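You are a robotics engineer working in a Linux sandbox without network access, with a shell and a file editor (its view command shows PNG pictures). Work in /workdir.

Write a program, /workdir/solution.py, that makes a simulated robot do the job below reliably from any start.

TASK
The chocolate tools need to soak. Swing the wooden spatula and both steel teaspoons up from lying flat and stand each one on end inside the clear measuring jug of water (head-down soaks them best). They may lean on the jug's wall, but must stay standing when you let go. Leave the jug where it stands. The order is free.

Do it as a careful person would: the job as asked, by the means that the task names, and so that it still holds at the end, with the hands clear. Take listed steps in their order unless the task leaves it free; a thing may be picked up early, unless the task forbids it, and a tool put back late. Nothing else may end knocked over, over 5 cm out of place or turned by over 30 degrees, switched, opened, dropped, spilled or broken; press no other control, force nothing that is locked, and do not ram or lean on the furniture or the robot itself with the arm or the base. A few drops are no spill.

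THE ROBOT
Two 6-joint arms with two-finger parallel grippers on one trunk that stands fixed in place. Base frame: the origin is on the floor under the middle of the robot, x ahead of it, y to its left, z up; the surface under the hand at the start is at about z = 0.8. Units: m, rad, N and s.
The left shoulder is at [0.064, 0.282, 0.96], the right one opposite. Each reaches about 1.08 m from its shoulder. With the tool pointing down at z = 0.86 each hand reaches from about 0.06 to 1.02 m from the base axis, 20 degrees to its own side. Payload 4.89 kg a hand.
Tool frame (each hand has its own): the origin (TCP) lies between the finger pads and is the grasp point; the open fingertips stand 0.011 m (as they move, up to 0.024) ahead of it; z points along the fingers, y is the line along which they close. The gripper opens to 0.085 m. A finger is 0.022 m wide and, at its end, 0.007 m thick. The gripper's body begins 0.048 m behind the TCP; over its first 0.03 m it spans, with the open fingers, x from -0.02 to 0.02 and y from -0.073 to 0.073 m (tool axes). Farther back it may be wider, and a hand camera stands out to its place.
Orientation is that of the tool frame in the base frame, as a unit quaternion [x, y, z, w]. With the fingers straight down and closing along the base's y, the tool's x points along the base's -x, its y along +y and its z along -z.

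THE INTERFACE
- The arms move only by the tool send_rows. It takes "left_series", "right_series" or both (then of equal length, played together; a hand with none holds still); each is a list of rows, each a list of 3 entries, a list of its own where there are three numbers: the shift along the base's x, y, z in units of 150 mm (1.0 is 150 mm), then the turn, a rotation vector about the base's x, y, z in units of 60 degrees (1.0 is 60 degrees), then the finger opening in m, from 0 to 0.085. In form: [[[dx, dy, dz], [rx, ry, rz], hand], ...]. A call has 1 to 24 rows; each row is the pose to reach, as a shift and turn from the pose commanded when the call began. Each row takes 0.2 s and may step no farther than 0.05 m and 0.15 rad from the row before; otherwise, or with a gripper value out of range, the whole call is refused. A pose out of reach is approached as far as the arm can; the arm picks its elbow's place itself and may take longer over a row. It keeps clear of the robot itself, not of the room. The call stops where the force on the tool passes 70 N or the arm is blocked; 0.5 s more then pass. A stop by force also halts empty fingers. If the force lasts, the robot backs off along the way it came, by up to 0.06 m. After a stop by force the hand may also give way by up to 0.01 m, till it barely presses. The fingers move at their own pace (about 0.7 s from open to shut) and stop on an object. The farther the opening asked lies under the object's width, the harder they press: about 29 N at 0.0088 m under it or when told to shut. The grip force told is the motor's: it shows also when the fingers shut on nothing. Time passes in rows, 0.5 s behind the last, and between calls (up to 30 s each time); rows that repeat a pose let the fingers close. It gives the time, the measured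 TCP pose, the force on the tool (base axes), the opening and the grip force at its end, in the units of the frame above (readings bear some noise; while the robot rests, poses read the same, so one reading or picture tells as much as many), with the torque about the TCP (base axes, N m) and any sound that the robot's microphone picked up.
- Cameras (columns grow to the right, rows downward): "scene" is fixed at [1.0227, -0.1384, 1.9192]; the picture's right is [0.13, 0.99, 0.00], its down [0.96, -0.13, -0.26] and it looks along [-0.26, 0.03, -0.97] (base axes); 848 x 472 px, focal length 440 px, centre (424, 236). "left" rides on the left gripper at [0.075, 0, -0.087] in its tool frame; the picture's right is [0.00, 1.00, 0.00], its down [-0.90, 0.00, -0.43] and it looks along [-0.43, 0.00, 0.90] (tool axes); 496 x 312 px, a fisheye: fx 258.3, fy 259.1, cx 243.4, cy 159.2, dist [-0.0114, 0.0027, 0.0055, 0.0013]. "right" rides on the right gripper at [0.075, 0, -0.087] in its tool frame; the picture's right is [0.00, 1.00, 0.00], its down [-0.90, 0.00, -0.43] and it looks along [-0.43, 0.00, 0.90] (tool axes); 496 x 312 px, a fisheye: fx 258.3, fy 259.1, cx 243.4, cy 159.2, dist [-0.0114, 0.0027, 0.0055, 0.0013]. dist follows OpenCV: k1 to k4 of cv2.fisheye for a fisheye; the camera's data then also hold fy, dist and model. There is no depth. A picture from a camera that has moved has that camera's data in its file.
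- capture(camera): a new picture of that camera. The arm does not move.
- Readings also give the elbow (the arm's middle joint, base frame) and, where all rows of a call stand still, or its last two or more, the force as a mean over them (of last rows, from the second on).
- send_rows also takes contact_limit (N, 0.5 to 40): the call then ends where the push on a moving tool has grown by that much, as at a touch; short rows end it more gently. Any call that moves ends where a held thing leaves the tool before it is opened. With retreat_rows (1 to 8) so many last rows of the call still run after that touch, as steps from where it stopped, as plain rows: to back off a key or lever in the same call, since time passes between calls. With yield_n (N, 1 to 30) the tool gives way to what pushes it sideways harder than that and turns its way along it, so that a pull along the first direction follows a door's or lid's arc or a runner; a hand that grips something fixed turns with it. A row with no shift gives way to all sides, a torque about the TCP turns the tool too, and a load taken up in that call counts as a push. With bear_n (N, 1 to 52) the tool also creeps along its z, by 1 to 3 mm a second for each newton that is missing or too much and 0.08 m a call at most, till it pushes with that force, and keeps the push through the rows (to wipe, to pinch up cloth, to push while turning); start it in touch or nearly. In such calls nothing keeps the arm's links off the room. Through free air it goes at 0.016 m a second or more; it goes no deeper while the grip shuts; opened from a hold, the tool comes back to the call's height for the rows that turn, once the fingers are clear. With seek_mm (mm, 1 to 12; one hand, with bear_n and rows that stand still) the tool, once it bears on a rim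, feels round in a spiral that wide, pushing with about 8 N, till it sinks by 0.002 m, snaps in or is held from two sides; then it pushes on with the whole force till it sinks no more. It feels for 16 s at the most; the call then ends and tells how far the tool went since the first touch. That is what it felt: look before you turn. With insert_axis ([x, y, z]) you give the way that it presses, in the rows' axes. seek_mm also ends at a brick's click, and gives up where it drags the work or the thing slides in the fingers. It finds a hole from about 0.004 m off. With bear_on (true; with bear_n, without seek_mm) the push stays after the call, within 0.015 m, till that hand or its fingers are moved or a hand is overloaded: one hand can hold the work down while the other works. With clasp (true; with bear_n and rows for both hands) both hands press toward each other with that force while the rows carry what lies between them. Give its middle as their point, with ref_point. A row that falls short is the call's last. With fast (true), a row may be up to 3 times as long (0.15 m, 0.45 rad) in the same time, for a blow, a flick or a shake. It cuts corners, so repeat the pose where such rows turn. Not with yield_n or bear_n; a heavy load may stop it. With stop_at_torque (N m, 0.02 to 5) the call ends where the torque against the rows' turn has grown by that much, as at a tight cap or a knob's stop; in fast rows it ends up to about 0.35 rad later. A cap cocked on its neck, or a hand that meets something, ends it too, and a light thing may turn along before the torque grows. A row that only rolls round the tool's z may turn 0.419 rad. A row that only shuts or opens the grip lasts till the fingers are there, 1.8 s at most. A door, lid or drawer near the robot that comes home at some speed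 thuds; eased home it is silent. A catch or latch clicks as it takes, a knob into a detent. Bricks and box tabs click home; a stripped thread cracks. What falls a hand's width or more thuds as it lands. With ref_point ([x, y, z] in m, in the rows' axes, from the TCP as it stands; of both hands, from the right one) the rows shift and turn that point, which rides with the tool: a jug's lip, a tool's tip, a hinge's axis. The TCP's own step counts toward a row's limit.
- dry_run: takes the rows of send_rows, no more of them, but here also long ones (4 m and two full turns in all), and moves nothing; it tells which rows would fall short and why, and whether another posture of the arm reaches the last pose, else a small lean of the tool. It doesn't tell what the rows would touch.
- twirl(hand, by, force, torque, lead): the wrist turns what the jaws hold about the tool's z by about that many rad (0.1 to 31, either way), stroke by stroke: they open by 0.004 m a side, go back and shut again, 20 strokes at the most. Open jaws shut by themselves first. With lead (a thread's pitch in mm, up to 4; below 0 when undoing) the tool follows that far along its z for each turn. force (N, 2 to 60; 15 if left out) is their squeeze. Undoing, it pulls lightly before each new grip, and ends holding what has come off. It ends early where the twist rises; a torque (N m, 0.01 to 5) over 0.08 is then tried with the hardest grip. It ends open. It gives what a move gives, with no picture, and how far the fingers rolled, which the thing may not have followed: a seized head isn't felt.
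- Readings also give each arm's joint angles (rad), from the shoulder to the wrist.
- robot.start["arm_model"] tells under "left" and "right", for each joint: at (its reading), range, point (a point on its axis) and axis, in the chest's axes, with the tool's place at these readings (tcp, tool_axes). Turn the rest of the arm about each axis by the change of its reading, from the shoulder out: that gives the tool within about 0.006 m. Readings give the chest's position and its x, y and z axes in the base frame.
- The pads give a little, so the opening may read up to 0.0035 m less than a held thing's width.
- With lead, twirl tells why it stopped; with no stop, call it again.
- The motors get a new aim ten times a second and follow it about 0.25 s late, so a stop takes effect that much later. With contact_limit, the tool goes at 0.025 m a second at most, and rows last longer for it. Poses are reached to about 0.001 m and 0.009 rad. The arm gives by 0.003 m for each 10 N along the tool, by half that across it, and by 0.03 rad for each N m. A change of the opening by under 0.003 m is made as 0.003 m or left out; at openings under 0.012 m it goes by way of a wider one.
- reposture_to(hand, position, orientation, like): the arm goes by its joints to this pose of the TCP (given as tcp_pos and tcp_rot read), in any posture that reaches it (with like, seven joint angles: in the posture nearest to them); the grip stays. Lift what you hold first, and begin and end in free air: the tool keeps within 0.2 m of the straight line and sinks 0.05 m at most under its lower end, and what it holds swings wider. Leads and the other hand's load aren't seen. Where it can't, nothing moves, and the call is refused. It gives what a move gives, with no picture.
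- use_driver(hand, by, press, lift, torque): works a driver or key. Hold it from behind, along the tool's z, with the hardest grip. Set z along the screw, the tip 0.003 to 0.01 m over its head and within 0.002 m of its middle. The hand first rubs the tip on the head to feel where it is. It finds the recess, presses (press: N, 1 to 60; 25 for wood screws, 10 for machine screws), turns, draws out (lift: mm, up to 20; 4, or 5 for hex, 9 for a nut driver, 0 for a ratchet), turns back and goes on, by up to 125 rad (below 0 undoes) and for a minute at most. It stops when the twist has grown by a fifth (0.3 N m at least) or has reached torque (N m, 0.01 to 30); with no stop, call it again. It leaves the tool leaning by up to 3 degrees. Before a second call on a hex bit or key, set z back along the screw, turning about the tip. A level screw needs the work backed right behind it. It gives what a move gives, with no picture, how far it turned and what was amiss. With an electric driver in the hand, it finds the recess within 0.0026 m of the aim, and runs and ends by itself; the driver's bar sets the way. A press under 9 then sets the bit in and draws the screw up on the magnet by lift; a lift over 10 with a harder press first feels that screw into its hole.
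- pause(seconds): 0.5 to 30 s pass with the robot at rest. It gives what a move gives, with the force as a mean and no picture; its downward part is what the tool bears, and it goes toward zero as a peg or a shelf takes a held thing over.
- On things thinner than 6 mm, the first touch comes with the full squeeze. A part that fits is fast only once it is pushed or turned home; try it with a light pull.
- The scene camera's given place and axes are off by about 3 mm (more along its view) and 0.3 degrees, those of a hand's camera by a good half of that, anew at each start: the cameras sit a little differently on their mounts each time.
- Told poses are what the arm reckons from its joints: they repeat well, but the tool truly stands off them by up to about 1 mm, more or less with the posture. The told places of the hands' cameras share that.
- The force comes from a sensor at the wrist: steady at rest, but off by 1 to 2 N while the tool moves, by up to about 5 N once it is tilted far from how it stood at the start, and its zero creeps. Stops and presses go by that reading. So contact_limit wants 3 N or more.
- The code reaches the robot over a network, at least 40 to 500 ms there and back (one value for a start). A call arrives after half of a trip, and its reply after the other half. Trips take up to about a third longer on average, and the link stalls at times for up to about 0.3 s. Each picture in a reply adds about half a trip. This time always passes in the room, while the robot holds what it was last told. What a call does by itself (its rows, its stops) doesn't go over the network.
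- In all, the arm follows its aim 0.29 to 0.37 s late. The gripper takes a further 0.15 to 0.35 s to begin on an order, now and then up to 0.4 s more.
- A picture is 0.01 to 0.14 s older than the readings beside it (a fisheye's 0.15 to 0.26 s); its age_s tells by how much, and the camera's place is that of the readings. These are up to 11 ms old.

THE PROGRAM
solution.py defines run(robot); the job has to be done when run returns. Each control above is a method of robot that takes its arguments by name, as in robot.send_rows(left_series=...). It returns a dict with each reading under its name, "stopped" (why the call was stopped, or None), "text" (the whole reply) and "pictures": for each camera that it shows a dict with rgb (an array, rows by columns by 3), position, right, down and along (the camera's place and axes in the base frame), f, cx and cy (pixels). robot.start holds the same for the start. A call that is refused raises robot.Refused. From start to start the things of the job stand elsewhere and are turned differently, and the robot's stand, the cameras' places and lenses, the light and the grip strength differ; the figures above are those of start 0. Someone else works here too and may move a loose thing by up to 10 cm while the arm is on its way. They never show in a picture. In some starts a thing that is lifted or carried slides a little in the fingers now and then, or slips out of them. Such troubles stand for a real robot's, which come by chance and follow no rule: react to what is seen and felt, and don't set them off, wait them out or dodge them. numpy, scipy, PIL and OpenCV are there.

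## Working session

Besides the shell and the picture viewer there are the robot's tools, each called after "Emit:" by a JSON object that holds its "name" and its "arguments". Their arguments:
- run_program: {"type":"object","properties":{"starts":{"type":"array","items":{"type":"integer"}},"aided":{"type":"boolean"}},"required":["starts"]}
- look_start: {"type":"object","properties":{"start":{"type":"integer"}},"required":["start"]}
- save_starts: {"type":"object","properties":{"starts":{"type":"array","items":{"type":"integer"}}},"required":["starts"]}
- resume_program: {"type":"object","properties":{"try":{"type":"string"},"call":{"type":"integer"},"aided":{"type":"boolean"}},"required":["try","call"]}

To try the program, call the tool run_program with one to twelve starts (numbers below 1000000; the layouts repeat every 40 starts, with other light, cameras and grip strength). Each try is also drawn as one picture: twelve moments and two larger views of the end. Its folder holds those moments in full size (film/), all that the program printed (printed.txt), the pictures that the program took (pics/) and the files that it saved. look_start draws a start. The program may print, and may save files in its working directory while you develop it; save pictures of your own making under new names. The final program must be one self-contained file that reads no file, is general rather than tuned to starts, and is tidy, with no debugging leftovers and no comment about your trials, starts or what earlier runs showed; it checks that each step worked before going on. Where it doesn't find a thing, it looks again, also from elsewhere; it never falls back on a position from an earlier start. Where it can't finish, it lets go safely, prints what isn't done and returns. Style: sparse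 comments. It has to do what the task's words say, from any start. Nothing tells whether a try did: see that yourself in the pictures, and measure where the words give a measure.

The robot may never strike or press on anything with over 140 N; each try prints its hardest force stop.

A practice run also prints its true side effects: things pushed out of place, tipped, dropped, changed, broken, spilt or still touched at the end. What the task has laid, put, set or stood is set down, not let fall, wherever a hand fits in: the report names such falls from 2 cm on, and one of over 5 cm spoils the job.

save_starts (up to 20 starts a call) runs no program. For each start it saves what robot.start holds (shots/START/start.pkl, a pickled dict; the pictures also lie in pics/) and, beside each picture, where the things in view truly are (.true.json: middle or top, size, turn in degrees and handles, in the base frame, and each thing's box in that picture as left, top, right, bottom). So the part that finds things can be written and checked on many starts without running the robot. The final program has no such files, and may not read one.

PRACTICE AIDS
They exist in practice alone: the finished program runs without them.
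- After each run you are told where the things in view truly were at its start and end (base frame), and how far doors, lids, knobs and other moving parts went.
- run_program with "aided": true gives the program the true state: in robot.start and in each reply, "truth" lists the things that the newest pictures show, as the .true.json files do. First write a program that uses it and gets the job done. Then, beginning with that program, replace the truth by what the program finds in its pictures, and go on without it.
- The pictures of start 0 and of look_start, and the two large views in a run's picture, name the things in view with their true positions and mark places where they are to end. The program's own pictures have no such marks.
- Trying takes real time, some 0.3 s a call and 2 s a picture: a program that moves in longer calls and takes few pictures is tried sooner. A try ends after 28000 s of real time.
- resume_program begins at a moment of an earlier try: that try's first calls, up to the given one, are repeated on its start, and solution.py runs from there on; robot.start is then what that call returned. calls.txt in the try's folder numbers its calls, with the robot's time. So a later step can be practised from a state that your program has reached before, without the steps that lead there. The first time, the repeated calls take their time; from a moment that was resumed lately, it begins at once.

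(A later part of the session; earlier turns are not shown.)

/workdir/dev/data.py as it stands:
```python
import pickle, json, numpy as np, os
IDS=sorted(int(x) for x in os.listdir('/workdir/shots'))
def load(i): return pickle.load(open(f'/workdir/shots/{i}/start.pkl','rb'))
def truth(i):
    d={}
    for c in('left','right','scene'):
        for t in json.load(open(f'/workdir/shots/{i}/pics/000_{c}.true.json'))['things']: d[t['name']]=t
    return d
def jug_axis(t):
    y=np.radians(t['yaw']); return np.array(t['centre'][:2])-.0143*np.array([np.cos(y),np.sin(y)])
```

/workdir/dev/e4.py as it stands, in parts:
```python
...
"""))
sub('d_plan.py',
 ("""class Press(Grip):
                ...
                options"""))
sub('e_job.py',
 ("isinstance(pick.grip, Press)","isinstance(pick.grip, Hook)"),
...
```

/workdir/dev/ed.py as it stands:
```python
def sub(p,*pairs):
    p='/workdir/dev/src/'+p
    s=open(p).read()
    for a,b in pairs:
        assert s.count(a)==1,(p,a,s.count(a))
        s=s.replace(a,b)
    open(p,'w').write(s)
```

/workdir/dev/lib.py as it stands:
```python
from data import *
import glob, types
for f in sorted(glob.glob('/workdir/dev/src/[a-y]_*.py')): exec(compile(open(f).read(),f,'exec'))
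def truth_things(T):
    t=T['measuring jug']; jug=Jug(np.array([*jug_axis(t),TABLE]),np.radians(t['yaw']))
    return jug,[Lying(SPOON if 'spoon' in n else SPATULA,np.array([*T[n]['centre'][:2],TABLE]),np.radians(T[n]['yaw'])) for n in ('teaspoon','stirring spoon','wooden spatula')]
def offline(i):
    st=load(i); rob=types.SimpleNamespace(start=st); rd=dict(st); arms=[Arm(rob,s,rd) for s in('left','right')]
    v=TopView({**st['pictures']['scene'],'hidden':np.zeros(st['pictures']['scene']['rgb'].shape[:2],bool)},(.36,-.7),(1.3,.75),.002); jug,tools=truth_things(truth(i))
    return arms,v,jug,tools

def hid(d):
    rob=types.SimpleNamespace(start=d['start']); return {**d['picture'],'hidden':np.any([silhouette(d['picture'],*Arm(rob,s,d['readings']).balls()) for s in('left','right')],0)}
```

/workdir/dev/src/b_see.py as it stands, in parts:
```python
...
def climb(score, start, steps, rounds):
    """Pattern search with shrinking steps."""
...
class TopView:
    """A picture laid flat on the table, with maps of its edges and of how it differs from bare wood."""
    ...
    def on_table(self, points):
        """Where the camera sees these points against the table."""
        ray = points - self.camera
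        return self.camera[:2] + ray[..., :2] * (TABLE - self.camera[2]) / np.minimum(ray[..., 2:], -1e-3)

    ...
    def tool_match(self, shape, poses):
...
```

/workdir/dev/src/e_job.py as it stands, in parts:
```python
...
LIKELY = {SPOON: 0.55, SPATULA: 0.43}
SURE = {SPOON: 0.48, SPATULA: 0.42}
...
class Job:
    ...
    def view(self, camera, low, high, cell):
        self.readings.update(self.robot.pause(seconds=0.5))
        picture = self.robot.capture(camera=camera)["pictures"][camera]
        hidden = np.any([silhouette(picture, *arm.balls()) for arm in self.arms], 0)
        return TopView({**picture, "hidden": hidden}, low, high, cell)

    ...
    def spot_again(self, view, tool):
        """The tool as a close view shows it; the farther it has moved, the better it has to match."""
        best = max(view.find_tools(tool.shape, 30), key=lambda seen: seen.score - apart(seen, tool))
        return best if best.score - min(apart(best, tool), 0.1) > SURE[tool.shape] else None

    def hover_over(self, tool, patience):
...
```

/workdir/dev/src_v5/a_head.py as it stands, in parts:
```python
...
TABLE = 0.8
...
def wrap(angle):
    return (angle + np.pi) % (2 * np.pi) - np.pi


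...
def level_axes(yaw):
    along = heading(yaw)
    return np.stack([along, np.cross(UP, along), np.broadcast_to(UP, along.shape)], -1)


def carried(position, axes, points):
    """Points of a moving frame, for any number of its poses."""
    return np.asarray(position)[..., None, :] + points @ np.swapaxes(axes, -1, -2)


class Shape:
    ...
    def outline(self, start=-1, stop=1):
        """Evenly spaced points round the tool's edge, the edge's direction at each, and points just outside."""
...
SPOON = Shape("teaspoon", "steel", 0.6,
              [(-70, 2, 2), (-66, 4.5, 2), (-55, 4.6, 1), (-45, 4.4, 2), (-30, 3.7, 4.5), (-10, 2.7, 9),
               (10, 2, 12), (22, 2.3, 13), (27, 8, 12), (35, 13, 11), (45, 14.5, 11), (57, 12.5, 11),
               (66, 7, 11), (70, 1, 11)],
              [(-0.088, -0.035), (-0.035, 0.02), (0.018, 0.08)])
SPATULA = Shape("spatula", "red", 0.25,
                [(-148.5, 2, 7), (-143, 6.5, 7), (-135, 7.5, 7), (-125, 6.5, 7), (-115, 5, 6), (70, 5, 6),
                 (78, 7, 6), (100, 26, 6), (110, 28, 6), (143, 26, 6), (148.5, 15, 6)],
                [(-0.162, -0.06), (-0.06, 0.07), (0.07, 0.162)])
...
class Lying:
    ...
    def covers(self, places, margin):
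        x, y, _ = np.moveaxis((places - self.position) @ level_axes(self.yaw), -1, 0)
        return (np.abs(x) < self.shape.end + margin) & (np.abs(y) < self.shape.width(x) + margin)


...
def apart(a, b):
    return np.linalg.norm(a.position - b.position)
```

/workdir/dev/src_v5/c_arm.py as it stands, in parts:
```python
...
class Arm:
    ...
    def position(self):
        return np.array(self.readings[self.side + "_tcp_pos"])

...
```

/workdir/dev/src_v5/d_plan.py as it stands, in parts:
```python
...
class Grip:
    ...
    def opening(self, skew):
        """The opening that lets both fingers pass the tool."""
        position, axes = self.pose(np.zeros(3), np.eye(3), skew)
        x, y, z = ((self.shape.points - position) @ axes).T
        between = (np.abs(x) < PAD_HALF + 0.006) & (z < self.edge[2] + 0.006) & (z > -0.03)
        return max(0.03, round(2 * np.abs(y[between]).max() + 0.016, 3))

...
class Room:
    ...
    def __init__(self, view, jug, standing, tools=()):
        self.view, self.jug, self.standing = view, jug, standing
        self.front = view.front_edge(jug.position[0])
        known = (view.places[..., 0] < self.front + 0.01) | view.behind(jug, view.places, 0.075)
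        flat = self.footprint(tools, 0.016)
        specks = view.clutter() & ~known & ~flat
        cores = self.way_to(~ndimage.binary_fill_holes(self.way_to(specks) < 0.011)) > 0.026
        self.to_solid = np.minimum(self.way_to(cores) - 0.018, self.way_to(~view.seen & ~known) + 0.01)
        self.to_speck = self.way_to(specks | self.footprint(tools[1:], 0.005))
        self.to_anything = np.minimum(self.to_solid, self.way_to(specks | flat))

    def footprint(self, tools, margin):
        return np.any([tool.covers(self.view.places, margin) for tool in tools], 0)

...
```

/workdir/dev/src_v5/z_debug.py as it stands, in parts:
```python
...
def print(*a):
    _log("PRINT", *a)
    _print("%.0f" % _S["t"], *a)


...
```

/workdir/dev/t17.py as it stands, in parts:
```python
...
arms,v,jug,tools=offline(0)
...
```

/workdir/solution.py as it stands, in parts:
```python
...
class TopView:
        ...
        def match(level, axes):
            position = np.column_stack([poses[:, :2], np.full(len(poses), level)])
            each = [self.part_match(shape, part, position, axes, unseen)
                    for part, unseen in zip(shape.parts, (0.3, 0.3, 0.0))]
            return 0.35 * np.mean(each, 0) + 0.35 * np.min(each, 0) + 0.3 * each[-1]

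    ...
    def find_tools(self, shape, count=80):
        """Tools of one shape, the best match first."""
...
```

```bash
cd /workdir; for s in 126 129 132 135 137; do echo == $s; grep -B9 -A4 "missed the" runs/022_start$s/log.txt | grep -v "FIND_TOOLS" | cut -c1-220; grep -A8 "missed the" runs/022_start$s/log.txt | grep PIC | head -1 | cut -c1-220; done
```

```text
== 126
 153.1   rows hover_over/go l 19 [0.9666, 0.175, 0.9276] gap 0.0852 F [0.8, -0.1, -0.9]  
 154.2 PIC 11 left hover_over L[0.991, 0.155, 0.807] y-40 t0 z[0.8, 0.814] J[0.623, -0.173, 0.872] y141 t0 z[0.8, 0.945] R[0.672, -0.178, 0.872] y-174 t80 z[0.802, 0.942] W[0.569, 0.102, 0.806] y-90 t0 z[0.8, 0.811]
 154.2 SPOT_AGAIN teaspoon(0.992 0.156 y-40 s0.75) 2.1s
 157.4   rows pick_up l 2 [0.99, 0.157, 0.8767] gap 0.0304 F [0.1, -0.1, -0.3]  
 159.1   rows pick_up l 1 [0.9898, 0.1569, 0.8496] gap 0.0304 F [0.9, 0.0, -0.6]  
 162.9   rows pick_up l 16 [0.9895, 0.1581, 0.8255] gap 0.0304 F [0.2, -0.1, 0.4] TOUCH 
 163.8   rows pick_up l 1 [0.9895, 0.158, 0.8255] gap 0.0304 F [0.4, -0.1, -0.2]  
 165.4   rows pick_up l 1 [0.9895, 0.1581, 0.8259] gap 0.0 F [0.7, -0.7, 0.4]  
 165.4 PRINT Trying again: missed the teaspoon
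 166.7   rows clear_hands/withdraw l 1 [0.9895, 0.1581, 0.8263] gap 0.016 F [0.8, -0.1, 0.2]  
 168.6   rows clear_hands/withdraw l 6 [0.9893, 0.1582, 0.9112] gap 0.016 F [1.0, -0.4, -1.0]  
 173.3   rows clear_hands/withdraw/park l 20 [0.4839, 0.5992, 1.1797] gap 0.0848 F [0.2, -1.0, -0.4]  
 174.4 PIC 12 scene survey L[1.051, 0.167, 0.807] y-40 t13 z[0.797, 0.818] J[0.623, -0.173, 0.872] y141 t0 z[0.8, 0.945] R[0.672, -0.178, 0.872] y-174 t80 z[0.802, 0.942] W[0.569, 0.102, 0.806] y-90 t0 z[0.8, 0.811]
 174.4 PIC 12 scene survey L[1.051, 0.167, 0.807] y-40 t13 z[0.797, 0.818] J[0.623, -0.173, 0.872] y141 t0 z[0.8, 0.945] R[0.672, -0.178, 0.872] y-174 t80 z[0.802, 0.942] W[0.569, 0.102, 0.806] y-90 t0 z[0.8, 0.811]
== 129
  70.9   rows hover_over/go l 19 [0.9595, 0.1249, 0.9258] gap 0.0853 F [-1.0, -1.0, 1.2]  
  72.2 PIC 5 left hover_over L[1.033, 0.116, 0.807] y175 t5 z[0.799, 0.815] J[0.79, -0.107, 0.872] y-49 t0 z[0.8, 0.945] R[0.963, -0.218, 0.807] y-131 t0 z[0.8, 0.814] W[0.727, 0.245, 0.806] y-69 t0 z[0.8, 0.811]
  72.2 SPOT_AGAIN teaspoon(1.033 0.115 y175 s0.71) 2.5s
  78.3   rows pick_up l 3 [1.0223, 0.1159, 0.8758] gap 0.03 F [-0.6, -0.8, 0.6]  
  79.4   rows pick_up l 1 [1.0223, 0.1159, 0.8508] gap 0.03 F [-0.9, -0.8, 1.3]  
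  83.6   rows pick_up l 17 [1.0228, 0.1162, 0.8247] gap 0.03 F [-1.0, -0.7, 2.2] TOUCH 
  84.7   rows pick_up l 1 [1.0228, 0.1162, 0.8247] gap 0.03 F [-0.8, -0.7, 1.5]  
  86.5   rows pick_up l 1 [1.0227, 0.1162, 0.825] gap 0.0 F [-0.2, -0.9, 2.1]  
  86.5 PRINT Trying again: missed the teaspoon
  87.9   rows clear_hands/withdraw l 1 [1.0227, 0.116, 0.8253] gap 0.0159 F [-0.6, -1.4, 2.0]  
  90.3   rows clear_hands/withdraw l 6 [1.0232, 0.1163, 0.9102] gap 0.0159 F [-0.8, -1.0, 0.1]  
  95.7   rows clear_hands/withdraw/park l 21 [0.4839, 0.5992, 1.1806] gap 0.0853 F [0.2, -0.2, -0.4]  
  97.0 PIC 6 scene survey L[0.962, 0.154, 0.807] y174 t13 z[0.797, 0.818] J[0.79, -0.107, 0.872] y-49 t0 z[0.8, 0.945] R[0.963, -0.218, 0.807] y-131 t0 z[0.8, 0.814] W[0.727, 0.245, 0.806] y-69 t0 z[0.8, 0.811]
  97.0 PIC 6 scene survey L[0.962, 0.154, 0.807] y174 t13 z[0.797, 0.818] J[0.79, -0.107, 0.872] y-49 t0 z[0.8, 0.945] R[0.963, -0.218, 0.807] y-131 t0 z[0.8, 0.814] W[0.727, 0.245, 0.806] y-69 t0 z[0.8, 0.811]
== 132
 128.2 PIC 9 right hover_over L[0.686, -0.075, 0.872] y149 t78 z[0.802, 0.941] J[0.669, -0.052, 0.872] y25 t0 z[0.8, 0.945] R[1.001, -0.117, 0.807] y-51 t0 z[0.8, 0.814] W[0.664, 0.284, 0.806] y-25 t0 z[0.8, 0.811]
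 128.2 SPOT_AGAIN teaspoon(1.002 -0.118 y-52 s0.76) 4.8s
 133.6   rows pick_up r 2 [0.9945, -0.109, 0.8765] gap 0.0409 F [-1.3, 0.5, 0.8]  
 134.5   rows pick_up r 1 [0.995, -0.1076, 0.8502] gap 0.0409 F [-1.7, -0.4, 0.5]  
 138.4   rows pick_up r 17 [0.9956, -0.1092, 0.825] gap 0.0409 F [-1.5, 0.5, 1.6] TOUCH 
 139.3   rows pick_up r 1 [0.9956, -0.1092, 0.825] gap 0.0409 F [-1.4, 0.7, 1.1]  
 140.5   rows pick_up r 1 [0.9953, -0.1091, 0.8261] gap 0.0327 F [-1.7, 0.1, 1.3]  
 142.0   rows pick_up r 1 [0.9953, -0.1091, 0.8264] gap 0.0 F [-1.1, -0.2, 1.6]  
 142.0 PRINT Trying again: missed the teaspoon
 143.3   rows clear_hands/withdraw r 1 [0.9952, -0.1091, 0.8267] gap 0.0158 F [-1.7, 0.4, 1.4]  
 145.5   rows clear_hands/withdraw r 6 [0.9947, -0.1096, 0.9109] gap 0.0158 F [-1.0, 0.0, -0.1]  
 151.1   rows clear_hands/withdraw/park r 24 [0.5074, -0.5756, 1.2274] gap 0.0851 F [-0.2, 0.1, -0.2]  
 152.3   rows clear_hands/withdraw/park r 2 [0.4842, -0.5997, 1.1799] gap 0.0851 F [-0.8, 0.0, 0.1]  
 153.4 PIC 10 scene survey L[0.686, -0.075, 0.872] y149 t78 z[0.802, 0.941] J[0.669, -0.052, 0.872] y25 t0 z[0.8, 0.945] R[0.93, -0.124, 0.807] y-52 t5 z[0.799, 0.815] W[0.664, 0.284, 0.806] y-25 t0 z[0.8, 0.811]
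== 135
  20.9   rows hover_over/go r 11 [0.9695, -0.1581, 0.9267] gap 0.0851 F [-1.0, 0.4, -0.1]  
  22.0 PIC 3 right hover_over L[0.82, 0.155, 0.807] y-111 t0 z[0.8, 0.814] J[0.667, -0.16, 0.872] y61 t0 z[0.8, 0.945] R[0.999, -0.157, 0.807] y-176 t0 z[0.8, 0.814] W[0.589, 0.139, 0.806] y111 t1 z[0.799, 0.812]
  22.0 SPOT_AGAIN teaspoon(0.997 -0.157 y-176 s0.77) 8.2s
  26.7   rows pick_up r 2 [0.9941, -0.1572, 0.8765] gap 0.0301 F [-1.1, 0.6, -0.2]  
  27.7   rows pick_up r 1 [0.9939, -0.1573, 0.8519] gap 0.0301 F [-1.2, 0.9, -0.1]  
  31.7   rows pick_up r 17 [0.9944, -0.1574, 0.8264] gap 0.0301 F [-0.1, 0.5, 0.6] TOUCH 
  32.7   rows pick_up r 1 [0.9944, -0.1573, 0.8264] gap 0.0301 F [-0.4, 0.6, 0.1]  
  34.4   rows pick_up r 1 [0.9943, -0.1573, 0.8267] gap 0.0 F [-0.9, 0.9, 0.4]  
  34.4 PRINT Trying again: missed the teaspoon
  35.7   rows clear_hands/withdraw r 1 [0.9942, -0.1576, 0.827] gap 0.0157 F [-0.5, 0.1, 0.7]  
  37.9   rows clear_hands/withdraw r 6 [0.9944, -0.1576, 0.9121] gap 0.016 F [-0.8, 0.8, -1.1]  
  42.8   rows clear_hands/withdraw/park r 20 [0.4834, -0.5984, 1.1796] gap 0.0851 F [0.0, 0.2, -0.2]  
  43.9 PIC 4 scene survey L[0.82, 0.155, 0.807] y-111 t0 z[0.8, 0.814] J[0.667, -0.16, 0.872] y61 t0 z[0.8, 0.945] R[0.918, -0.17, 0.807] y-176 t0 z[0.8, 0.814] W[0.589, 0.139, 0.806] y111 t1 z[0.799, 0.812]
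  43.9 PIC 4 scene survey L[0.82, 0.155, 0.807] y-111 t0 z[0.8, 0.814] J[0.667, -0.16, 0.872] y61 t0 z[0.8, 0.945] R[0.918, -0.17, 0.807] y-176 t0 z[0.8, 0.814] W[0.589, 0.139, 0.806] y111 t1 z[0.799, 0.812]
== 137
 119.1   rows hover_over/go l 19 [0.9813, 0.1984, 0.9266] gap 0.0851 F [1.4, -0.1, 1.0]  
 120.2 PIC 9 left hover_over L[1.032, 0.199, 0.807] y3 t0 z[0.8, 0.814] J[0.729, -0.281, 0.872] y88 t0 z[0.8, 0.945] R[0.765, -0.296, 0.872] y-180 t79 z[0.802, 0.943] W[0.741, 0.293, 0.806] y-171 t0 z[0.8, 0.811]
 120.2 SPOT_AGAIN teaspoon(1.031 0.198 y3 s0.75) 4.6s
 124.9   rows pick_up l 3 [1.0234, 0.1977, 0.8765] gap 0.03 F [1.8, -0.7, 1.1]  
 125.8   rows pick_up l 1 [1.0258, 0.1974, 0.852] gap 0.03 F [1.7, -0.1, 1.4]  
 129.9   rows pick_up l 18 [1.0251, 0.197, 0.8255] gap 0.03 F [1.1, 0.3, 2.3] TOUCH 
 130.8   rows pick_up l 1 [1.025, 0.197, 0.8255] gap 0.03 F [1.7, 0.1, 1.7]  
 132.4   rows pick_up l 1 [1.025, 0.1969, 0.8258] gap 0.0 F [1.5, 0.0, 2.4]  
 132.4 PRINT Trying again: missed the teaspoon
 133.7   rows clear_hands/withdraw l 1 [1.0251, 0.1968, 0.8261] gap 0.0159 F [1.6, 0.3, 2.3]  
 135.7   rows clear_hands/withdraw l 6 [1.025, 0.1968, 0.9118] gap 0.0159 F [1.6, 0.1, 0.7]  
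 140.6   rows clear_hands/withdraw/park l 20 [0.4836, 0.5992, 1.1796] gap 0.0851 F [0.1, 0.0, 0.1]  
 141.7 PIC 10 scene survey L[0.993, 0.154, 0.807] y4 t13 z[0.797, 0.818] J[0.729, -0.281, 0.872] y88 t0 z[0.8, 0.945] R[0.765, -0.296, 0.872] y-180 t79 z[0.802, 0.943] W[0.741, 0.293, 0.806] y-171 t0 z[0.8, 0.811]
 141.7 PIC 10 scene survey L[0.993, 0.154, 0.807] y4 t13 z[0.797, 0.818] J[0.729, -0.281, 0.872] y88 t0 z[0.8, 0.945] R[0.765, -0.296, 0.872] y-180 t79 z[0.802, 0.943] W[0.741, 0.293, 0.806] y-171 t0 z[0.8, 0.811]
```

```bash
cd /workdir/dev; export OMP_NUM_THREADS=1 OPENBLAS_NUM_THREADS=1; python - <<'EOF'
from lib import *
from PIL import Image
ims=[]
for n in (12,13):
    d=pickle.load(open('/workdir/runs/022_start128/c%03d.pkl'%n,'rb'))
    v=TopView(hid(d),np.array([.772,.237])-.2,np.array([.772,.237])+.2,.001)
    a=cv2.resize(d['picture']['rgb'],(636,400))
    s=np.uint8(np.nan_to_num(v.maps['steel'])*255)
    ims.append(np.hstack([a,v.rgb[:400,:400][::-1,::-1],np.dstack([s]*3)[:400,:400][::-1,::-1]]))
Image.fromarray(np.vstack(ims)).save('z.png')
EOF
grep -E "PIC|PLAN|SURVEY|PRINT|FIND_TOOLS|SPOT" ../runs/022_start128/log.txt | sed -n '/PIC 9 /,/PIC 11 /p;/PIC 23 /,/PIC 26 /p' | cut -c1-250
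```

```text
 110.7 PIC 9 scene survey L[1.059, 0.123, 0.807] y32 t0 z[0.8, 0.814] J[0.717, -0.144, 0.872] y-18 t0 z[0.8, 0.945] R[0.738, -0.135, 0.872] y-170 t78 z[0.802, 0.942] W[0.812, 0.171, 0.806] y-109 t0 z[0.8, 0.811]
 110.7 FIND_TOOLS [spatula(0.820 0.165 y-109 s0.76), spatula(0.377 0.328 y-88 s0.39), spatula(0.642 0.201 y-90 s0.34), spatula(0.831 0.200 y70 s0.33)] 6.3s
 110.7 FIND_TOOLS [teaspoon(1.066 0.116 y32 s0.83), teaspoon(0.510 0.139 y143 s0.49), teaspoon(0.843 0.244 y68 s0.47), teaspoon(0.827 0.200 y70 s0.44)] 5.2s
 110.7 SURVEY teaspoon(1.066 0.116 y32 s0.83) 14.7s
 110.7 PLAN [Grip(left u-0.012 tilt48 rev0 skew-20 c0.94), teaspoon(0.757 0.240 y260 s1.00)] 1.8s
 129.0 PIC 10 left hover_over L[1.059, 0.123, 0.807] y32 t0 z[0.8, 0.814] J[0.717, -0.144, 0.872] y-18 t0 z[0.8, 0.945] R[0.738, -0.135, 0.872] y-170 t78 z[0.802, 0.942] W[0.812, 0.171, 0.806] y-109 t0 z[0.8, 0.811]
 129.0 FIND_TOOLS [teaspoon(1.059 0.123 y32 s0.79), teaspoon(1.094 0.294 y-137 s0.37), teaspoon(1.130 0.167 y-151 s0.32), teaspoon(1.237 0.243 y-162 s0.31)] 7.0s
 129.0 SPOT_AGAIN teaspoon(1.059 0.123 y32 s0.79) 7.0s
 161.9 PLAN [Grip(left u-0.033 tilt56 rev0 skew0 c0.00), None] 0.1s
 164.6 PIC 11 left hover_over L[0.772, 0.238, 0.807] y-83 t13 z[0.797, 0.818] J[0.717, -0.144, 0.872] y-18 t0 z[0.8, 0.945] R[0.738, -0.135, 0.872] y-170 t78 z[0.802, 0.942] W[0.812, 0.171, 0.806] y-109 t0 z[0.8, 0.811]
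 303.1 PIC 23 left hover_over L[0.772, 0.238, 0.807] y-83 t13 z[0.797, 0.818] J[0.717, -0.144, 0.872] y-18 t0 z[0.8, 0.945] R[0.738, -0.135, 0.872] y-170 t78 z[0.802, 0.942] W[0.812, 0.171, 0.806] y-109 t0 z[0.8, 0.811]
 303.1 FIND_TOOLS [teaspoon(0.815 0.203 y71 s0.55), teaspoon(0.772 0.237 y-82 s0.53), teaspoon(0.831 0.261 y-104 s0.47), teaspoon(0.775 0.117 y-125 s0.44)] 2.4s
 303.1 SPOT_AGAIN teaspoon(0.772 0.237 y-82 s0.53) 2.4s
 325.0 PIC 24 left put_in/look_at_jug L[0.739, -0.06, 1.042] y125 t66 z[0.975, 1.11] J[0.717, -0.144, 0.872] y-18 t0 z[0.8, 0.945] R[0.738, -0.135, 0.872] y-170 t78 z[0.802, 0.942] W[0.812, 0.171, 0.806] y-109 t0 z[0.8, 0.811]
 340.7 PIC 25 left put_in/lower L[0.693, -0.167, 0.873] y52 t85 z[0.802, 0.944] J[0.717, -0.144, 0.872] y-18 t0 z[0.8, 0.945] R[0.738, -0.136, 0.872] y-170 t78 z[0.802, 0.942] W[0.812, 0.171, 0.806] y-109 t0 z[0.8, 0.811]
 349.6 PIC 26 left put_in/let_go/look_at_jug L[0.692, -0.174, 0.872] y68 t79 z[0.802, 0.943] J[0.717, -0.144, 0.872] y-18 t0 z[0.8, 0.945] R[0.738, -0.136, 0.872] y-170 t78 z[0.802, 0.942] W[0.812, 0.171, 0.806] y-109 t0 z[0.8, 0.811]
```

View /workdir/dev/z.png

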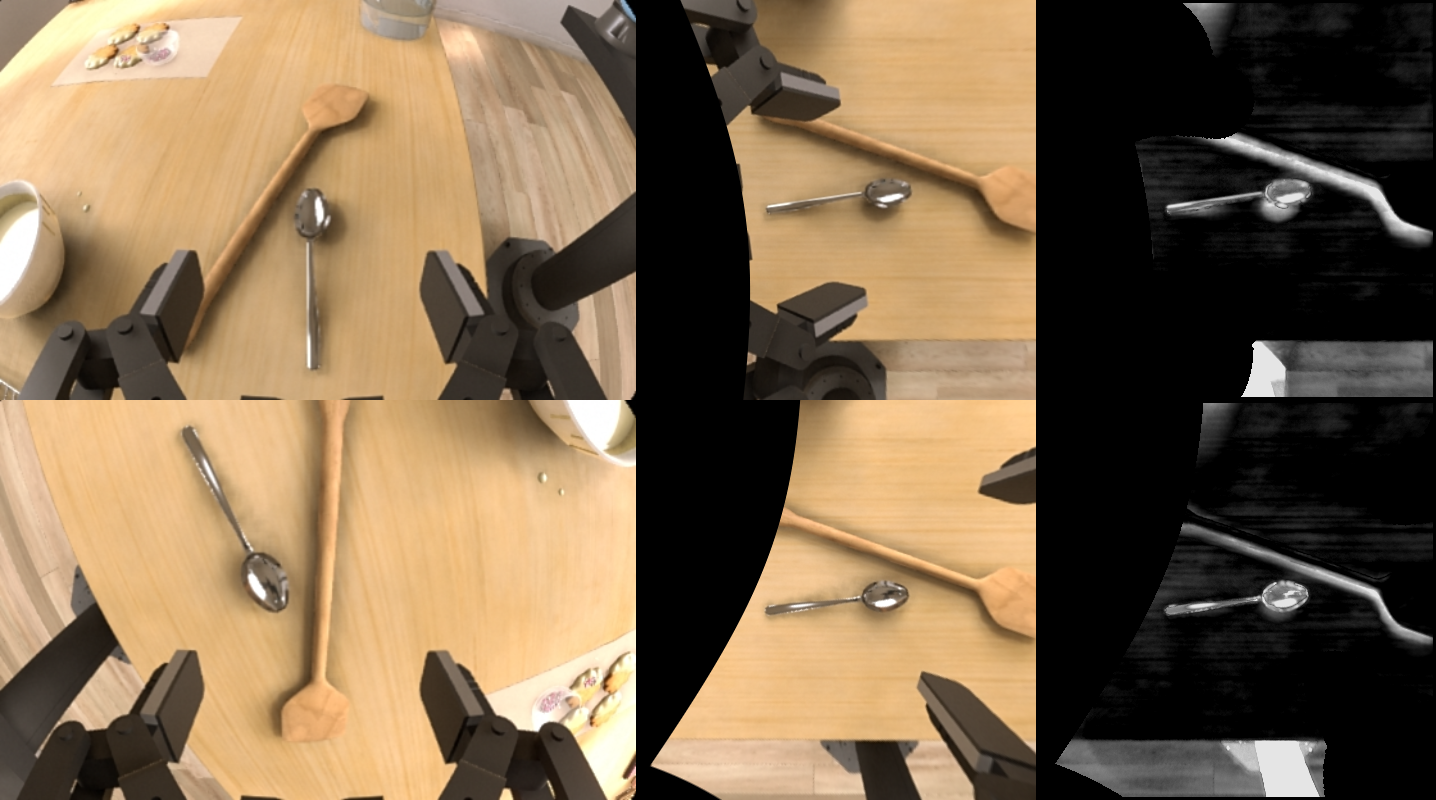

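```bash
cd /workdir/dev; export OMP_NUM_THREADS=1 OPENBLAS_NUM_THREADS=1; cat > t27.py <<'EOF'
from lib import *
import sys,re
pat=re.compile(r'(teaspoon|spatula)\((\S+) (\S+) y(\S+) s(\S+?)\)')
def parse(s): return [Lying(SPOON if n=='teaspoon' else SPATULA,np.array([float(x),float(y),TABLE]),np.radians(float(a)),float(sc)) for n,x,y,a,sc in pat.findall(s)]
def old(c,tool,others):
    b=max(c,key=lambda s:s.score-apart(s,tool)); return b if b.score-min(apart(b,tool),.1)>SURE[tool.shape] else None
def new(c,tool,others):
    def merit(seen):
        moved=np.clip(apart(seen,tool)/0.03-0.5,0,1)
        taken=max((o.covers(seen.points,0.02).mean() for o in others),default=0)
        return seen.score-moved*(0.1+0.2*taken)
    b=max(c,key=merit); return b if merit(b)>SURE[tool.shape] else None
cnt=Counter(); near=[]
for r in sorted(sum([glob.glob('/workdir/runs/'+a+'*') for a in sys.argv[1:]],[])):
    L=open(r+'/log.txt').read().splitlines(); tool=spot=None; known=[]
    for i,l in enumerate(L):
        w=l.split()
        if 'PIC' in w and 'survey' in l: known=[]; nsc=0
        if 'FIND_TOOLS' in w and 'SPOT_AGAIN' not in L[i+1]:
            c=parse(l); known+=[t for t in c[:2] if t.score>LIKELY[t.shape]]
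        if 'SURVEY' in w: tool=parse(l)[0]; others=[k for k in known if apart(k,tool)>.005]
        if 'PLAN' in w: spot=(parse(l) or [None])[0]
        if 'rows' in w and w[2].startswith('lay_down/set_down') and spot: tool=spot
        if 'SPOT_AGAIN' in w:
            c=parse(L[i-1]); d=pickle.load(open(r+'/c%03d.pkl'%int(L[i-2].split()[2]),'rb'))
            T=[t for k,t in d['truth'].items() if k in ('LR' if tool.shape is SPOON else 'W')]
            ok=lambda s: 'none' if s is None else 'ok' if any(np.hypot(*(s.position[:2]-t['centre'][:2]))<.012 and abs(wrap(s.yaw-np.radians(t['yaw'])))<.3 for t in T) else 'BAD'
            a,b=old(c,tool,others),new(c,tool,others); cnt[ok(a),ok(b)]+=1
            if (ok(a),ok(b))!=('ok','ok') or a is not b: print(r[14:],L[i-2].split()[2],ok(a),ok(b),[(round(s.score,2),round(apart(s,tool),3),ok(s)) for s in c])
            if ok(b)=='ok': near.append((b.score,tool.shape.name))
            s=parse(l)
            if s: tool=s[0]
print(cnt)
for n in ('teaspoon','spatula'): print(n,sorted(round(s,2) for s,m in near if m==n)[:15])
EOF
python t27.py 018 019 020 021 022
```

```text
018_start41 12 none none [(0.45, np.float64(0.008), 'ok'), (0.38, np.float64(0.211), 'BAD'), (0.33, np.float64(0.104), 'BAD'), (0.3, np.float64(0.139), 'BAD')]
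018_start41 14 none none [(0.45, np.float64(0.009), 'ok'), (0.38, np.float64(0.213), 'BAD'), (0.34, np.float64(0.105), 'BAD'), (0.3, np.float64(0.137), 'BAD')]
018_start41 16 none none [(0.45, np.float64(0.008), 'ok'), (0.41, np.float64(0.209), 'BAD'), (0.33, np.float64(0.105), 'BAD'), (0.31, np.float64(0.139), 'BAD')]
018_start41 18 none none [(0.46, np.float64(0.008), 'ok'), (0.39, np.float64(0.21), 'BAD'), (0.33, np.float64(0.105), 'BAD'), (0.31, np.float64(0.138), 'BAD')]
019_start80 26 BAD BAD [(0.5, np.float64(0.007), 'BAD'), (0.35, np.float64(0.018), 'BAD'), (0.31, np.float64(0.065), 'BAD'), (0.3, np.float64(0.161), 'BAD')]
019_start80 28 BAD BAD [(0.45, np.float64(0.004), 'BAD'), (0.32, np.float64(0.235), 'BAD'), (0.32, np.float64(0.04), 'BAD'), (0.29, np.float64(0.29), 'BAD')]
019_start81 12 none none [(0.46, np.float64(0.016), 'ok'), (0.4, np.float64(0.182), 'BAD'), (0.39, np.float64(0.207), 'BAD'), (0.27, np.float64(0.107), 'BAD')]
020_start91 46 none none [(0.41, np.float64(0.009), 'ok'), (0.31, np.float64(0.06), 'BAD'), (0.29, np.float64(0.04), 'BAD'), (0.28, np.float64(0.036), 'BAD')]
020_start91 48 none none [(0.48, np.float64(0.004), 'ok'), (0.38, np.float64(0.2), 'BAD'), (0.27, np.float64(0.167), 'BAD'), (0.26, np.float64(0.086), 'BAD')]
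020_start91 53 none none [(0.4, np.float64(0.003), 'BAD'), (0.36, np.float64(0.202), 'BAD'), (0.27, np.float64(0.096), 'BAD'), (0.23, np.float64(0.047), 'BAD')]
020_start91 54 none none [(0.47, np.float64(0.005), 'ok'), (0.39, np.float64(0.099), 'BAD'), (0.33, np.float64(0.05), 'BAD'), (0.33, np.float64(0.135), 'BAD')]
021_start122 3 none none [(0.39, np.float64(0.006), 'BAD'), (0.39, np.float64(0.252), 'BAD'), (0.37, np.float64(0.186), 'BAD'), (0.3, np.float64(0.162), 'BAD')]
021_start122 32 none none [(0.33, np.float64(0.01), 'BAD'), (0.31, np.float64(0.189), 'BAD'), (0.29, np.float64(0.17), 'BAD'), (0.23, np.float64(0.163), 'BAD')]
021_start139 41 none none [(0.46, np.float64(0.004), 'ok'), (0.34, np.float64(0.134), 'BAD'), (0.31, np.float64(0.192), 'BAD'), (0.28, np.float64(0.215), 'BAD')]
022_start128 12 BAD ok [(0.58, np.float64(0.059), 'BAD'), (0.52, np.float64(0.075), 'BAD'), (0.5, np.float64(0.0), 'ok'), (0.47, np.float64(0.052), 'BAD')]
022_start128 14 BAD ok [(0.61, np.float64(0.058), 'BAD'), (0.52, np.float64(0.074), 'BAD'), (0.49, np.float64(0.0), 'ok'), (0.46, np.float64(0.12), 'BAD')]
022_start128 17 BAD ok [(0.58, np.float64(0.046), 'BAD'), (0.52, np.float64(0.01), 'ok'), (0.49, np.float64(0.071), 'BAD'), (0.46, np.float64(0.058), 'BAD')]
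022_start128 19 BAD ok [(0.61, np.float64(0.062), 'BAD'), (0.53, np.float64(0.076), 'BAD'), (0.49, np.float64(0.001), 'ok'), (0.46, np.float64(0.121), 'BAD')]
022_start128 21 BAD ok [(0.59, np.float64(0.06), 'BAD'), (0.52, np.float64(0.079), 'BAD'), (0.5, np.float64(0.001), 'ok'), (0.47, np.float64(0.052), 'BAD')]
022_start130 10 none none [(0.4, np.float64(0.019), 'BAD'), (0.35, np.float64(0.012), 'BAD'), (0.25, np.float64(0.185), 'BAD'), (0.25, np.float64(0.136), 'BAD')]
Counter({('ok', 'ok'): 489, ('none', 'none'): 13, ('BAD', 'ok'): 5, ('BAD', 'BAD'): 2})
teaspoon [0.49, 0.49, 0.49, 0.49, 0.49, 0.5, 0.5, 0.51, 0.51, 0.51, 0.52, 0.52, 0.53, 0.55, 0.55]
spatula [0.45, 0.46, 0.49, 0.51, 0.52, 0.52, 0.52, 0.53, 0.56, 0.57, 0.57, 0.57, 0.58, 0.59, 0.59]
```

```bash
cd /workdir/dev; export OMP_NUM_THREADS=1 OPENBLAS_NUM_THREADS=1; python - <<'EOF'
from ed import sub
sub('e_job.py',('''        """The tool as a close view shows it; the farther it has moved, the better it has to match."""
        best = max(view.find_tools(tool.shape, 30), key=lambda seen: seen.score - apart(seen, tool))
        return best if best.score - min(apart(best, tool), 0.1) > SURE[tool.shape] else None
''','''        """The tool as a close view shows it; elsewhere than it was, and most of all on another, it must match well."""
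        def merit(seen):
            moved = np.clip(apart(seen, tool) / 0.03 - 0.5, 0, 1)
            overlap = max((other.covers(seen.points, 0.02).mean() for other in self.room.others), default=0)
            return seen.score - moved * (0.1 + 0.2 * overlap)

        best = max(view.find_tools(tool.shape, 30), key=merit)
        return best if merit(best) > SURE[tool.shape] else None
'''))
sub('d_plan.py',("self.view, self.jug, self.standing = view, jug, standing","self.view, self.jug, self.standing, self.others = view, jug, standing, tools[1:]"),
 ("self.footprint(tools[1:], 0.005)","self.footprint(self.others, 0.005)"))
EOF
./build.sh; awk 'length>120' ../solution.py | head -3; grep -E "PIC|PLAN|SURVEY|PRINT|FIND_TOOLS|SPOT" ../runs/019_start80/log.txt | sed -n '/PIC 25 /,/PIC 29 /p' | cut -c1-250;  grep -E "PIC|PLAN|SURVEY|PRINT|FIND_TOOLS|SPOT" ../runs/022_start130/log.txt | sed -n '/PIC 9 /,/PIC 13 /p' | cut -c1-250; python t23.py 022 | awk '{print}' | head -8; python t23.py 022 | tail -4
```

```text
1413 ../solution.py
        _log("  rows", _stack(), side[0], len(k[side + "_series"]), r[side + "_tcp_pos"], "gap", r[side + "_finger_gap"],
             "F", r[side + "_wrist_force"], "TOUCH" if "tool changed" in (r["stopped"] or "") else (r["stopped"] or "")[:110], "SOUND " + str(r.get("sound")) if r.get("sound") else "")
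        _pickle.dump(dict(camera=camera, picture=r["pictures"][camera], readings={k: v for k, v in self._last.items() if k not in ("pictures", "truth")},
 440.9 PIC 25 scene survey L[0.72, -0.181, 0.871] y89 t109 z[0.803, 0.939] J[0.713, -0.133, 0.872] y130 t0 z[0.8, 0.945] R[0.756, -0.14, 0.872] y-179 t79 z[0.801, 0.943] W[0.738, 0.145, 0.806] y-145 t0 z[0.8, 0.811]
 440.9 FIND_TOOLS [spatula(0.734 0.149 y-142 s0.50), spatula(1.243 -0.228 y-74 s0.42), spatula(0.759 0.165 y-141 s0.32), spatula(0.578 -0.001 y-98 s0.30)] 3.0s
 440.9 SURVEY spatula(0.734 0.149 y-142 s0.50) 5.7s
 440.9 PLAN [Grip(left u-0.035 tilt50 rev0 skew10 c0.07), None] 0.0s
 451.0 PIC 26 left hover_over L[0.72, -0.181, 0.871] y89 t109 z[0.803, 0.939] J[0.713, -0.133, 0.872] y130 t0 z[0.8, 0.945] R[0.756, -0.14, 0.872] y-179 t79 z[0.801, 0.943] W[0.738, 0.145, 0.806] y-145 t0 z[0.8, 0.811]
 451.0 FIND_TOOLS [spatula(0.728 0.153 y-146 s0.50), spatula(0.748 0.160 y-142 s0.35), spatula(0.782 0.193 y-148 s0.31), spatula(0.580 0.102 y-91 s0.30)] 1.9s
 451.0 SPOT_AGAIN spatula(0.728 0.153 y-146 s0.50) 1.9s
 461.0 PRINT Trying again: the fingers did not meet the table
 469.0 PIC 27 scene survey L[0.72, -0.181, 0.871] y89 t109 z[0.803, 0.939] J[0.713, -0.133, 0.872] y130 t0 z[0.8, 0.945] R[0.756, -0.14, 0.872] y-179 t79 z[0.801, 0.943] W[0.737, 0.146, 0.806] y-144 t0 z[0.8, 0.811]
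 469.0 FIND_TOOLS [spatula(0.722 0.148 y-145 s0.50), spatula(1.243 -0.227 y-74 s0.42), spatula(0.756 0.166 y-140 s0.33), spatula(0.578 0.001 y-97 s0.31)] 2.9s
 469.0 SURVEY spatula(0.722 0.148 y-145 s0.50) 5.6s
 469.0 PLAN [Grip(left u-0.035 tilt40 rev0 skew0 c0.17), None] 0.0s
 478.3 PIC 28 left hover_over L[0.72, -0.181, 0.871] y89 t109 z[0.803, 0.939] J[0.713, -0.133, 0.872] y130 t0 z[0.8, 0.945] R[0.756, -0.14, 0.872] y-179 t79 z[0.801, 0.943] W[0.737, 0.146, 0.806] y-144 t0 z[0.8, 0.811]
 478.3 FIND_TOOLS [spatula(0.725 0.150 y-146 s0.45), spatula(0.574 0.330 y-97 s0.32), spatula(0.757 0.167 y-142 s0.32), spatula(0.446 0.060 y28 s0.29)] 1.8s
 478.3 SPOT_AGAIN spatula(0.725 0.150 y-146 s0.45) 1.8s
 499.3 PIC 29 left put_in/look_at_jug L[0.72, -0.181, 0.871] y89 t109 z[0.803, 0.939] J[0.713, -0.133, 0.872] y130 t0 z[0.8, 0.945] R[0.756, -0.14, 0.872] y-179 t79 z[0.801, 0.943] W[0.714, -0.058, 1.096] y162 t51 z[0.975, 1.217]
 119.3 PIC 9 scene survey L[0.853, -0.149, 0.872] y145 t77 z[0.802, 0.941] J[0.826, -0.117, 0.872] y79 t0 z[0.8, 0.945] R[0.995, -0.134, 0.807] y-58 t13 z[0.797, 0.818] W[0.759, 0.153, 0.806] y22 t0 z[0.8, 0.811]
 119.3 FIND_TOOLS [spatula(0.762 0.156 y21 s0.68), spatula(0.517 -0.015 y-92 s0.32), spatula(0.629 0.048 y98 s0.30), spatula(0.947 0.645 y-84 s0.29)] 3.0s
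 119.3 FIND_TOOLS [teaspoon(0.997 -0.129 y-58 s0.78), teaspoon(0.478 0.131 y141 s0.46), teaspoon(1.050 -0.023 y4 s0.43), teaspoon(1.075 -0.022 y174 s0.41)] 6.7s
 119.3 SURVEY teaspoon(0.997 -0.129 y-58 s0.78) 13.5s
 119.3 PLAN [Grip(right u-0.012 tilt-40 rev0 skew-50 c1.50), teaspoon(0.753 -0.360 y120 s1.00)] 3.4s
 134.2 PIC 10 right hover_over L[0.853, -0.149, 0.872] y145 t77 z[0.802, 0.941] J[0.826, -0.117, 0.872] y79 t0 z[0.8, 0.945] R[0.995, -0.134, 0.807] y-58 t13 z[0.797, 0.818] W[0.759, 0.153, 0.806] y22 t0 z[0.8, 0.811]
 134.2 FIND_TOOLS [teaspoon(0.982 -0.141 y-63 s0.40), teaspoon(1.006 -0.137 y-85 s0.35), teaspoon(0.840 -0.032 y104 s0.25), teaspoon(0.868 -0.172 y100 s0.25)] 4.7s
 134.2 SPOT_AGAIN None 4.7s
 140.9 PIC 11 right hover_over/overlook L[0.853, -0.149, 0.872] y145 t77 z[0.802, 0.941] J[0.826, -0.117, 0.872] y79 t0 z[0.8, 0.945] R[0.995, -0.134, 0.807] y-58 t13 z[0.797, 0.818] W[0.759, 0.153, 0.806] y22 t0 z[0.8, 0.811]
 140.9 FIND_TOOLS [teaspoon(0.988 -0.134 y-58 s0.68), teaspoon(0.950 -0.066 y114 s0.38), teaspoon(0.990 -0.032 y174 s0.36), teaspoon(1.067 -0.032 y178 s0.35)] 7.3s
 140.9 SPOT_AGAIN teaspoon(0.988 -0.134 y-58 s0.68) 7.3s
 140.9 PLAN [Grip(right u-0.003 tilt-25 rev1 skew30 c1.50), teaspoon(0.788 -0.320 y40 s1.00)] 6.0s
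 149.5 PIC 12 right hover_over L[0.853, -0.149, 0.872] y145 t77 z[0.802, 0.941] J[0.826, -0.117, 0.872] y79 t0 z[0.8, 0.945] R[0.995, -0.134, 0.807] y-58 t13 z[0.797, 0.818] W[0.759, 0.153, 0.806] y22 t0 z[0.8, 0.811]
 149.5 FIND_TOOLS [teaspoon(0.991 -0.132 y-59 s0.68), teaspoon(0.905 -0.253 y113 s0.38), teaspoon(0.861 -0.301 y99 s0.38), teaspoon(0.876 -0.213 y124 s0.37)] 3.9s
 149.5 SPOT_AGAIN teaspoon(0.991 -0.132 y-59 s0.68) 3.9s
 184.2 PLAN [Grip(right u-0.033 tilt56 rev0 skew0 c0.00), None] 0.1s
 192.9 PIC 13 right hover_over L[0.853, -0.149, 0.872] y145 t77 z[0.802, 0.941] J[0.826, -0.117, 0.872] y79 t0 z[0.8, 0.945] R[0.796, -0.326, 0.807] y22 t18 z[0.796, 0.819] W[0.759, 0.153, 0.806] y22 t0 z[0.8, 0.811]
022_start133/c005.pkl  0.0076 0.0076 t 67 centre [-3.  1.  7.] est slide  -1 pivot  0.03
022_start132/c005.pkl  0.0079 0.0079 t 65 centre [-2. -1.  7.] est slide   0 pivot -0.00
022_start179/c009.pkl  0.0081 0.0081 t 67 centre [-2.  0.  5.] est slide  -4 pivot  0.02
022_start179/c021.pkl  0.0075 0.0075 t 67 centre [-1.  1.  7.] est slide   0 pivot  0.02
022_start129/c030.pkl  0.008 0.008 t 67 centre [-1. -1.  8.] est slide   3 pivot  0.02
022_start126/c007.pkl  0.0084 0.008 t 70 centre [-1. -1.  4.] est slide  -4 pivot  0.07
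022_start135/c007.pkl  0.008 0.008 t 65 centre [-1.  0.  7.] est slide   0 pivot  0.00
022_start130/c006.pkl  0.0081 0.0081 t 67 centre [-1. -1.  7.] est slide   2 pivot -0.00
022_start137/c005.pkl  0.0081 0.0081 t 67 centre [ 2. -0.  7.] est slide   0 pivot  0.01
022_start134/c011.pkl  0.0085 0.0085 t 65 centre [3. 1. 7.] est slide   1 pivot -0.02
022_start126/c015.pkl  0.008 0.008 t 66 centre [ 4. -0.  7.] est slide   2 pivot  0.00
022_start129/c025.pkl  0.0088 0.0088 t112 centre [ 6. -1.  8.] est slide   0 pivot  0.03
```

```bash
cd /workdir/dev; export OMP_NUM_THREADS=1 OPENBLAS_NUM_THREADS=1; python - <<'EOF'
from lib import *
from PIL import Image
ims=[]
for n in (26,28):
    d=pickle.load(open('/workdir/runs/019_start80/c%03d.pkl'%n,'rb'))
    v=TopView(hid(d),np.array([.738,.145])-.2,np.array([.738,.145])+.2,.001)
    a=cv2.resize(d['picture']['rgb'],(636,400))
    s=np.uint8((np.nan_to_num(v.maps['red'])+.6)/1.8*255)
    rgb=v.rgb.copy()
    t=v.find_tools(SPATULA,30)[0]
    for p in carried(t.position,level_axes(t.yaw),SPATULA.outline()[0]):
        c=((v.on_table(p)-v.low)/v.cell).astype(int)
        if 0<=c[0]<400 and 0<=c[1]<400: rgb[c[0],c[1]]=(0,0,255)
    ims.append(np.hstack([a,rgb[:400,:400][::-1,::-1],np.dstack([s]*3)[:400,:400][::-1,::-1]]))
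    print(t.position,np.degrees(t.yaw),t.score,v.tool_match(SPATULA,np.array([[.738,.145,np.radians(-145)]])), climb(partial(v.tool_match,SPATULA),[.738,.145,np.radians(-145)],(.002,.002,.01),4))
Image.fromarray(np.vstack(ims)).save('z.png')
EOF
```

```text
[0.73593369 0.15405944 0.8       ] -144.78887254936325 0.5115045223663528 [0.3998791] (array([ 0.73504   ,  0.146816  , -2.50896742]), np.float64(0.47442653002901825))
[0.73439569 0.15236408 0.8       ] -144.81387434405988 0.5044386702557462 [0.37573733] (array([ 0.738208  ,  0.147176  , -2.50896742]), np.float64(0.4360032643817022))
```

View /workdir/dev/z.png

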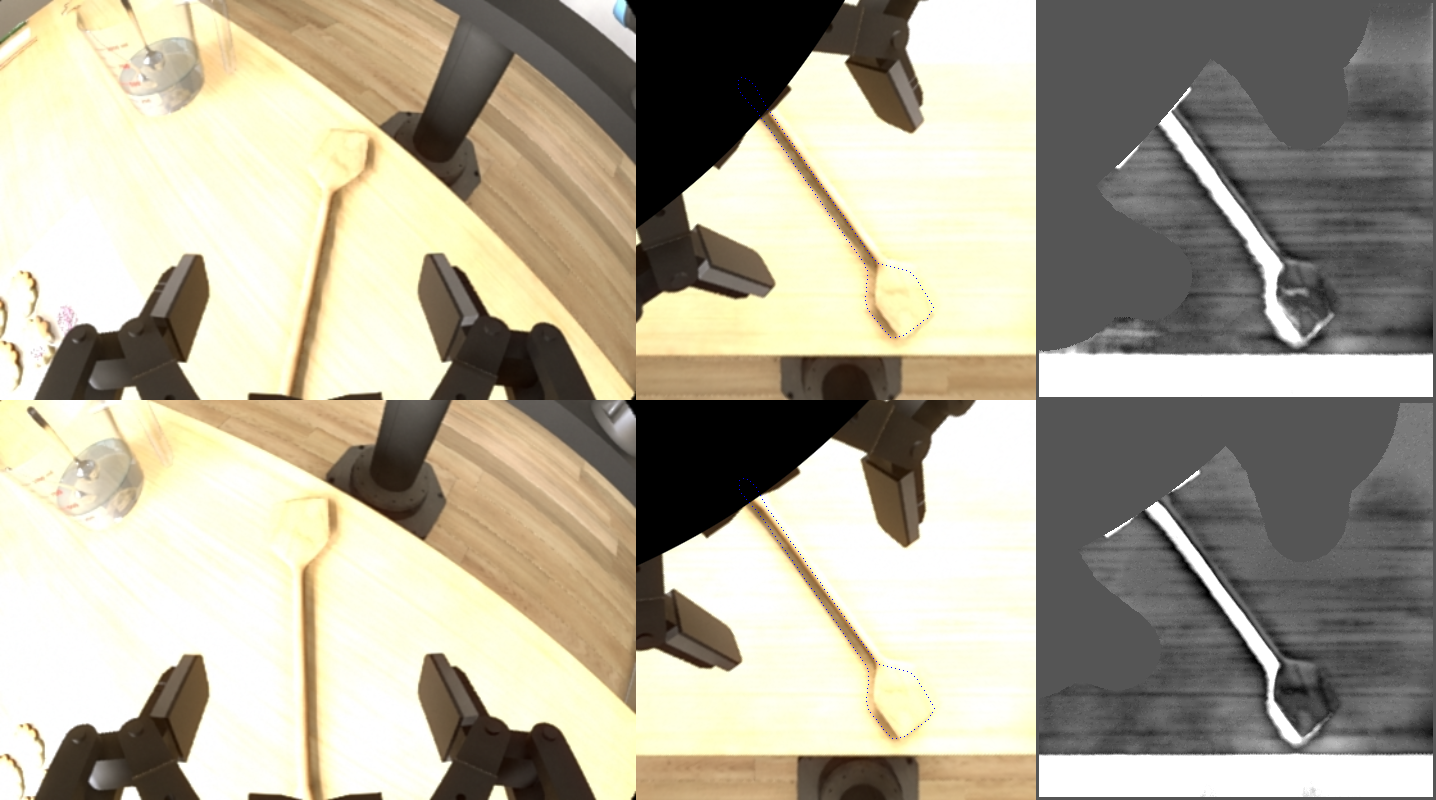

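```bash
cd /workdir/dev; export OMP_NUM_THREADS=1 OPENBLAS_NUM_THREADS=1; cat evalplan.py | head -30; (python evalplan.py > p1.txt 2>&1); python - <<'EOF'
from ed import sub
sub('d_plan.py',("return max(0.03, round(2 * np.abs(y[between]).max() + 0.016, 3))","return max(0.03 if self.shape is SPOON else 0.044, round(2 * np.abs(y[between]).max() + 0.016, 3))"))
EOF
python evalplan.py > p2.txt 2>&1; diff <(sed 's/[0-9.]*s$//' p1.txt) <(sed 's/[0-9.]*s$//' p2.txt) | head -60
```

```text
from lib import *
import time,sys
ids=[int(a) for a in sys.argv[1:]] or range(20)
for i in ids:
    arms,v,jug,tools=offline(i)
    t=time.time(); room=Room(v,jug,[],tools); 
    print(i,'jug',jug.position[:2].round(2),'front %.2f'%room.front)
    for tool in tools:
        room=Room(v,jug,[],[tool]+[o for o in tools if o is not tool]); t=time.time()
        pick,spot=room.plan(arms,tool,0.9)
        s='   %-8s %s yaw %4.0f  '%(tool.shape.name,tool.position[:2].round(2),np.degrees(tool.yaw))
        if pick is None: print(s,'NONE',round(time.time()-t,1)); continue
        s+='cost %.2f %-5s u %.3f tilt %3.0f rev %d skew %3.0f'%(pick.cost,pick.arm.side,pick.grip.station+getattr(pick.grip,"beside",0)*100,np.degrees(pick.grip.tilt),pick.grip.reverse,np.degrees(pick.skew))
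        if spot: s+=' -> spot %s %4.0f'%(spot.position[:2].round(2),np.degrees(spot.yaw))
        else:
            st=room.stand(pick.arm,pick.grip); s+=' stand side %.0f cost %.2f'%(np.degrees(st.side),st.cost)
        print(s,'%.1fs'%(time.time()-t))
4c4
<    spatula  [0.74 0.14] yaw -144  cost 0.47 left  u -0.035 tilt  50 rev 0 skew  20 stand side 150 cost 0.03 
---
>    spatula  [0.74 0.14] yaw -144  cost 0.33 left  u -0.035 tilt  40 rev 0 skew  10 stand side 150 cost 0.03 
16c16
<    spatula  [0.62 0.42] yaw  -86  cost 0.11 left  u -0.035 tilt  50 rev 0 skew   0 stand side 140 cost 0.03 
---
>    spatula  [0.62 0.42] yaw  -86  cost 0.05 left  u -0.035 tilt  50 rev 0 skew   0 stand side 140 cost 0.03 
24c24
<    spatula  [0.68 0.25] yaw   93  cost 0.08 right u -0.035 tilt  50 rev 0 skew   0 stand side 0 cost 0.03 
---
>    spatula  [0.68 0.25] yaw   93  cost 0.07 right u -0.035 tilt  50 rev 0 skew   0 stand side 0 cost 0.03 
32c32
<    spatula  [0.68 0.17] yaw  -54  cost 0.15 left  u -0.035 tilt  50 rev 0 skew   0 stand side 330 cost 0.03 
---
>    spatula  [0.68 0.17] yaw  -54  cost 0.03 left  u -0.035 tilt  50 rev 0 skew   0 stand side 330 cost 0.03 
68c68
<    spatula  [0.73 0.1 ] yaw  127  cost 0.54 right u -0.035 tilt  40 rev 0 skew -10 stand side 10 cost 0.03 
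---
>    spatula  [0.73 0.1 ] yaw  127  cost 0.38 right u -0.035 tilt  40 rev 0 skew -10 stand side 10 cost 0.03 
```

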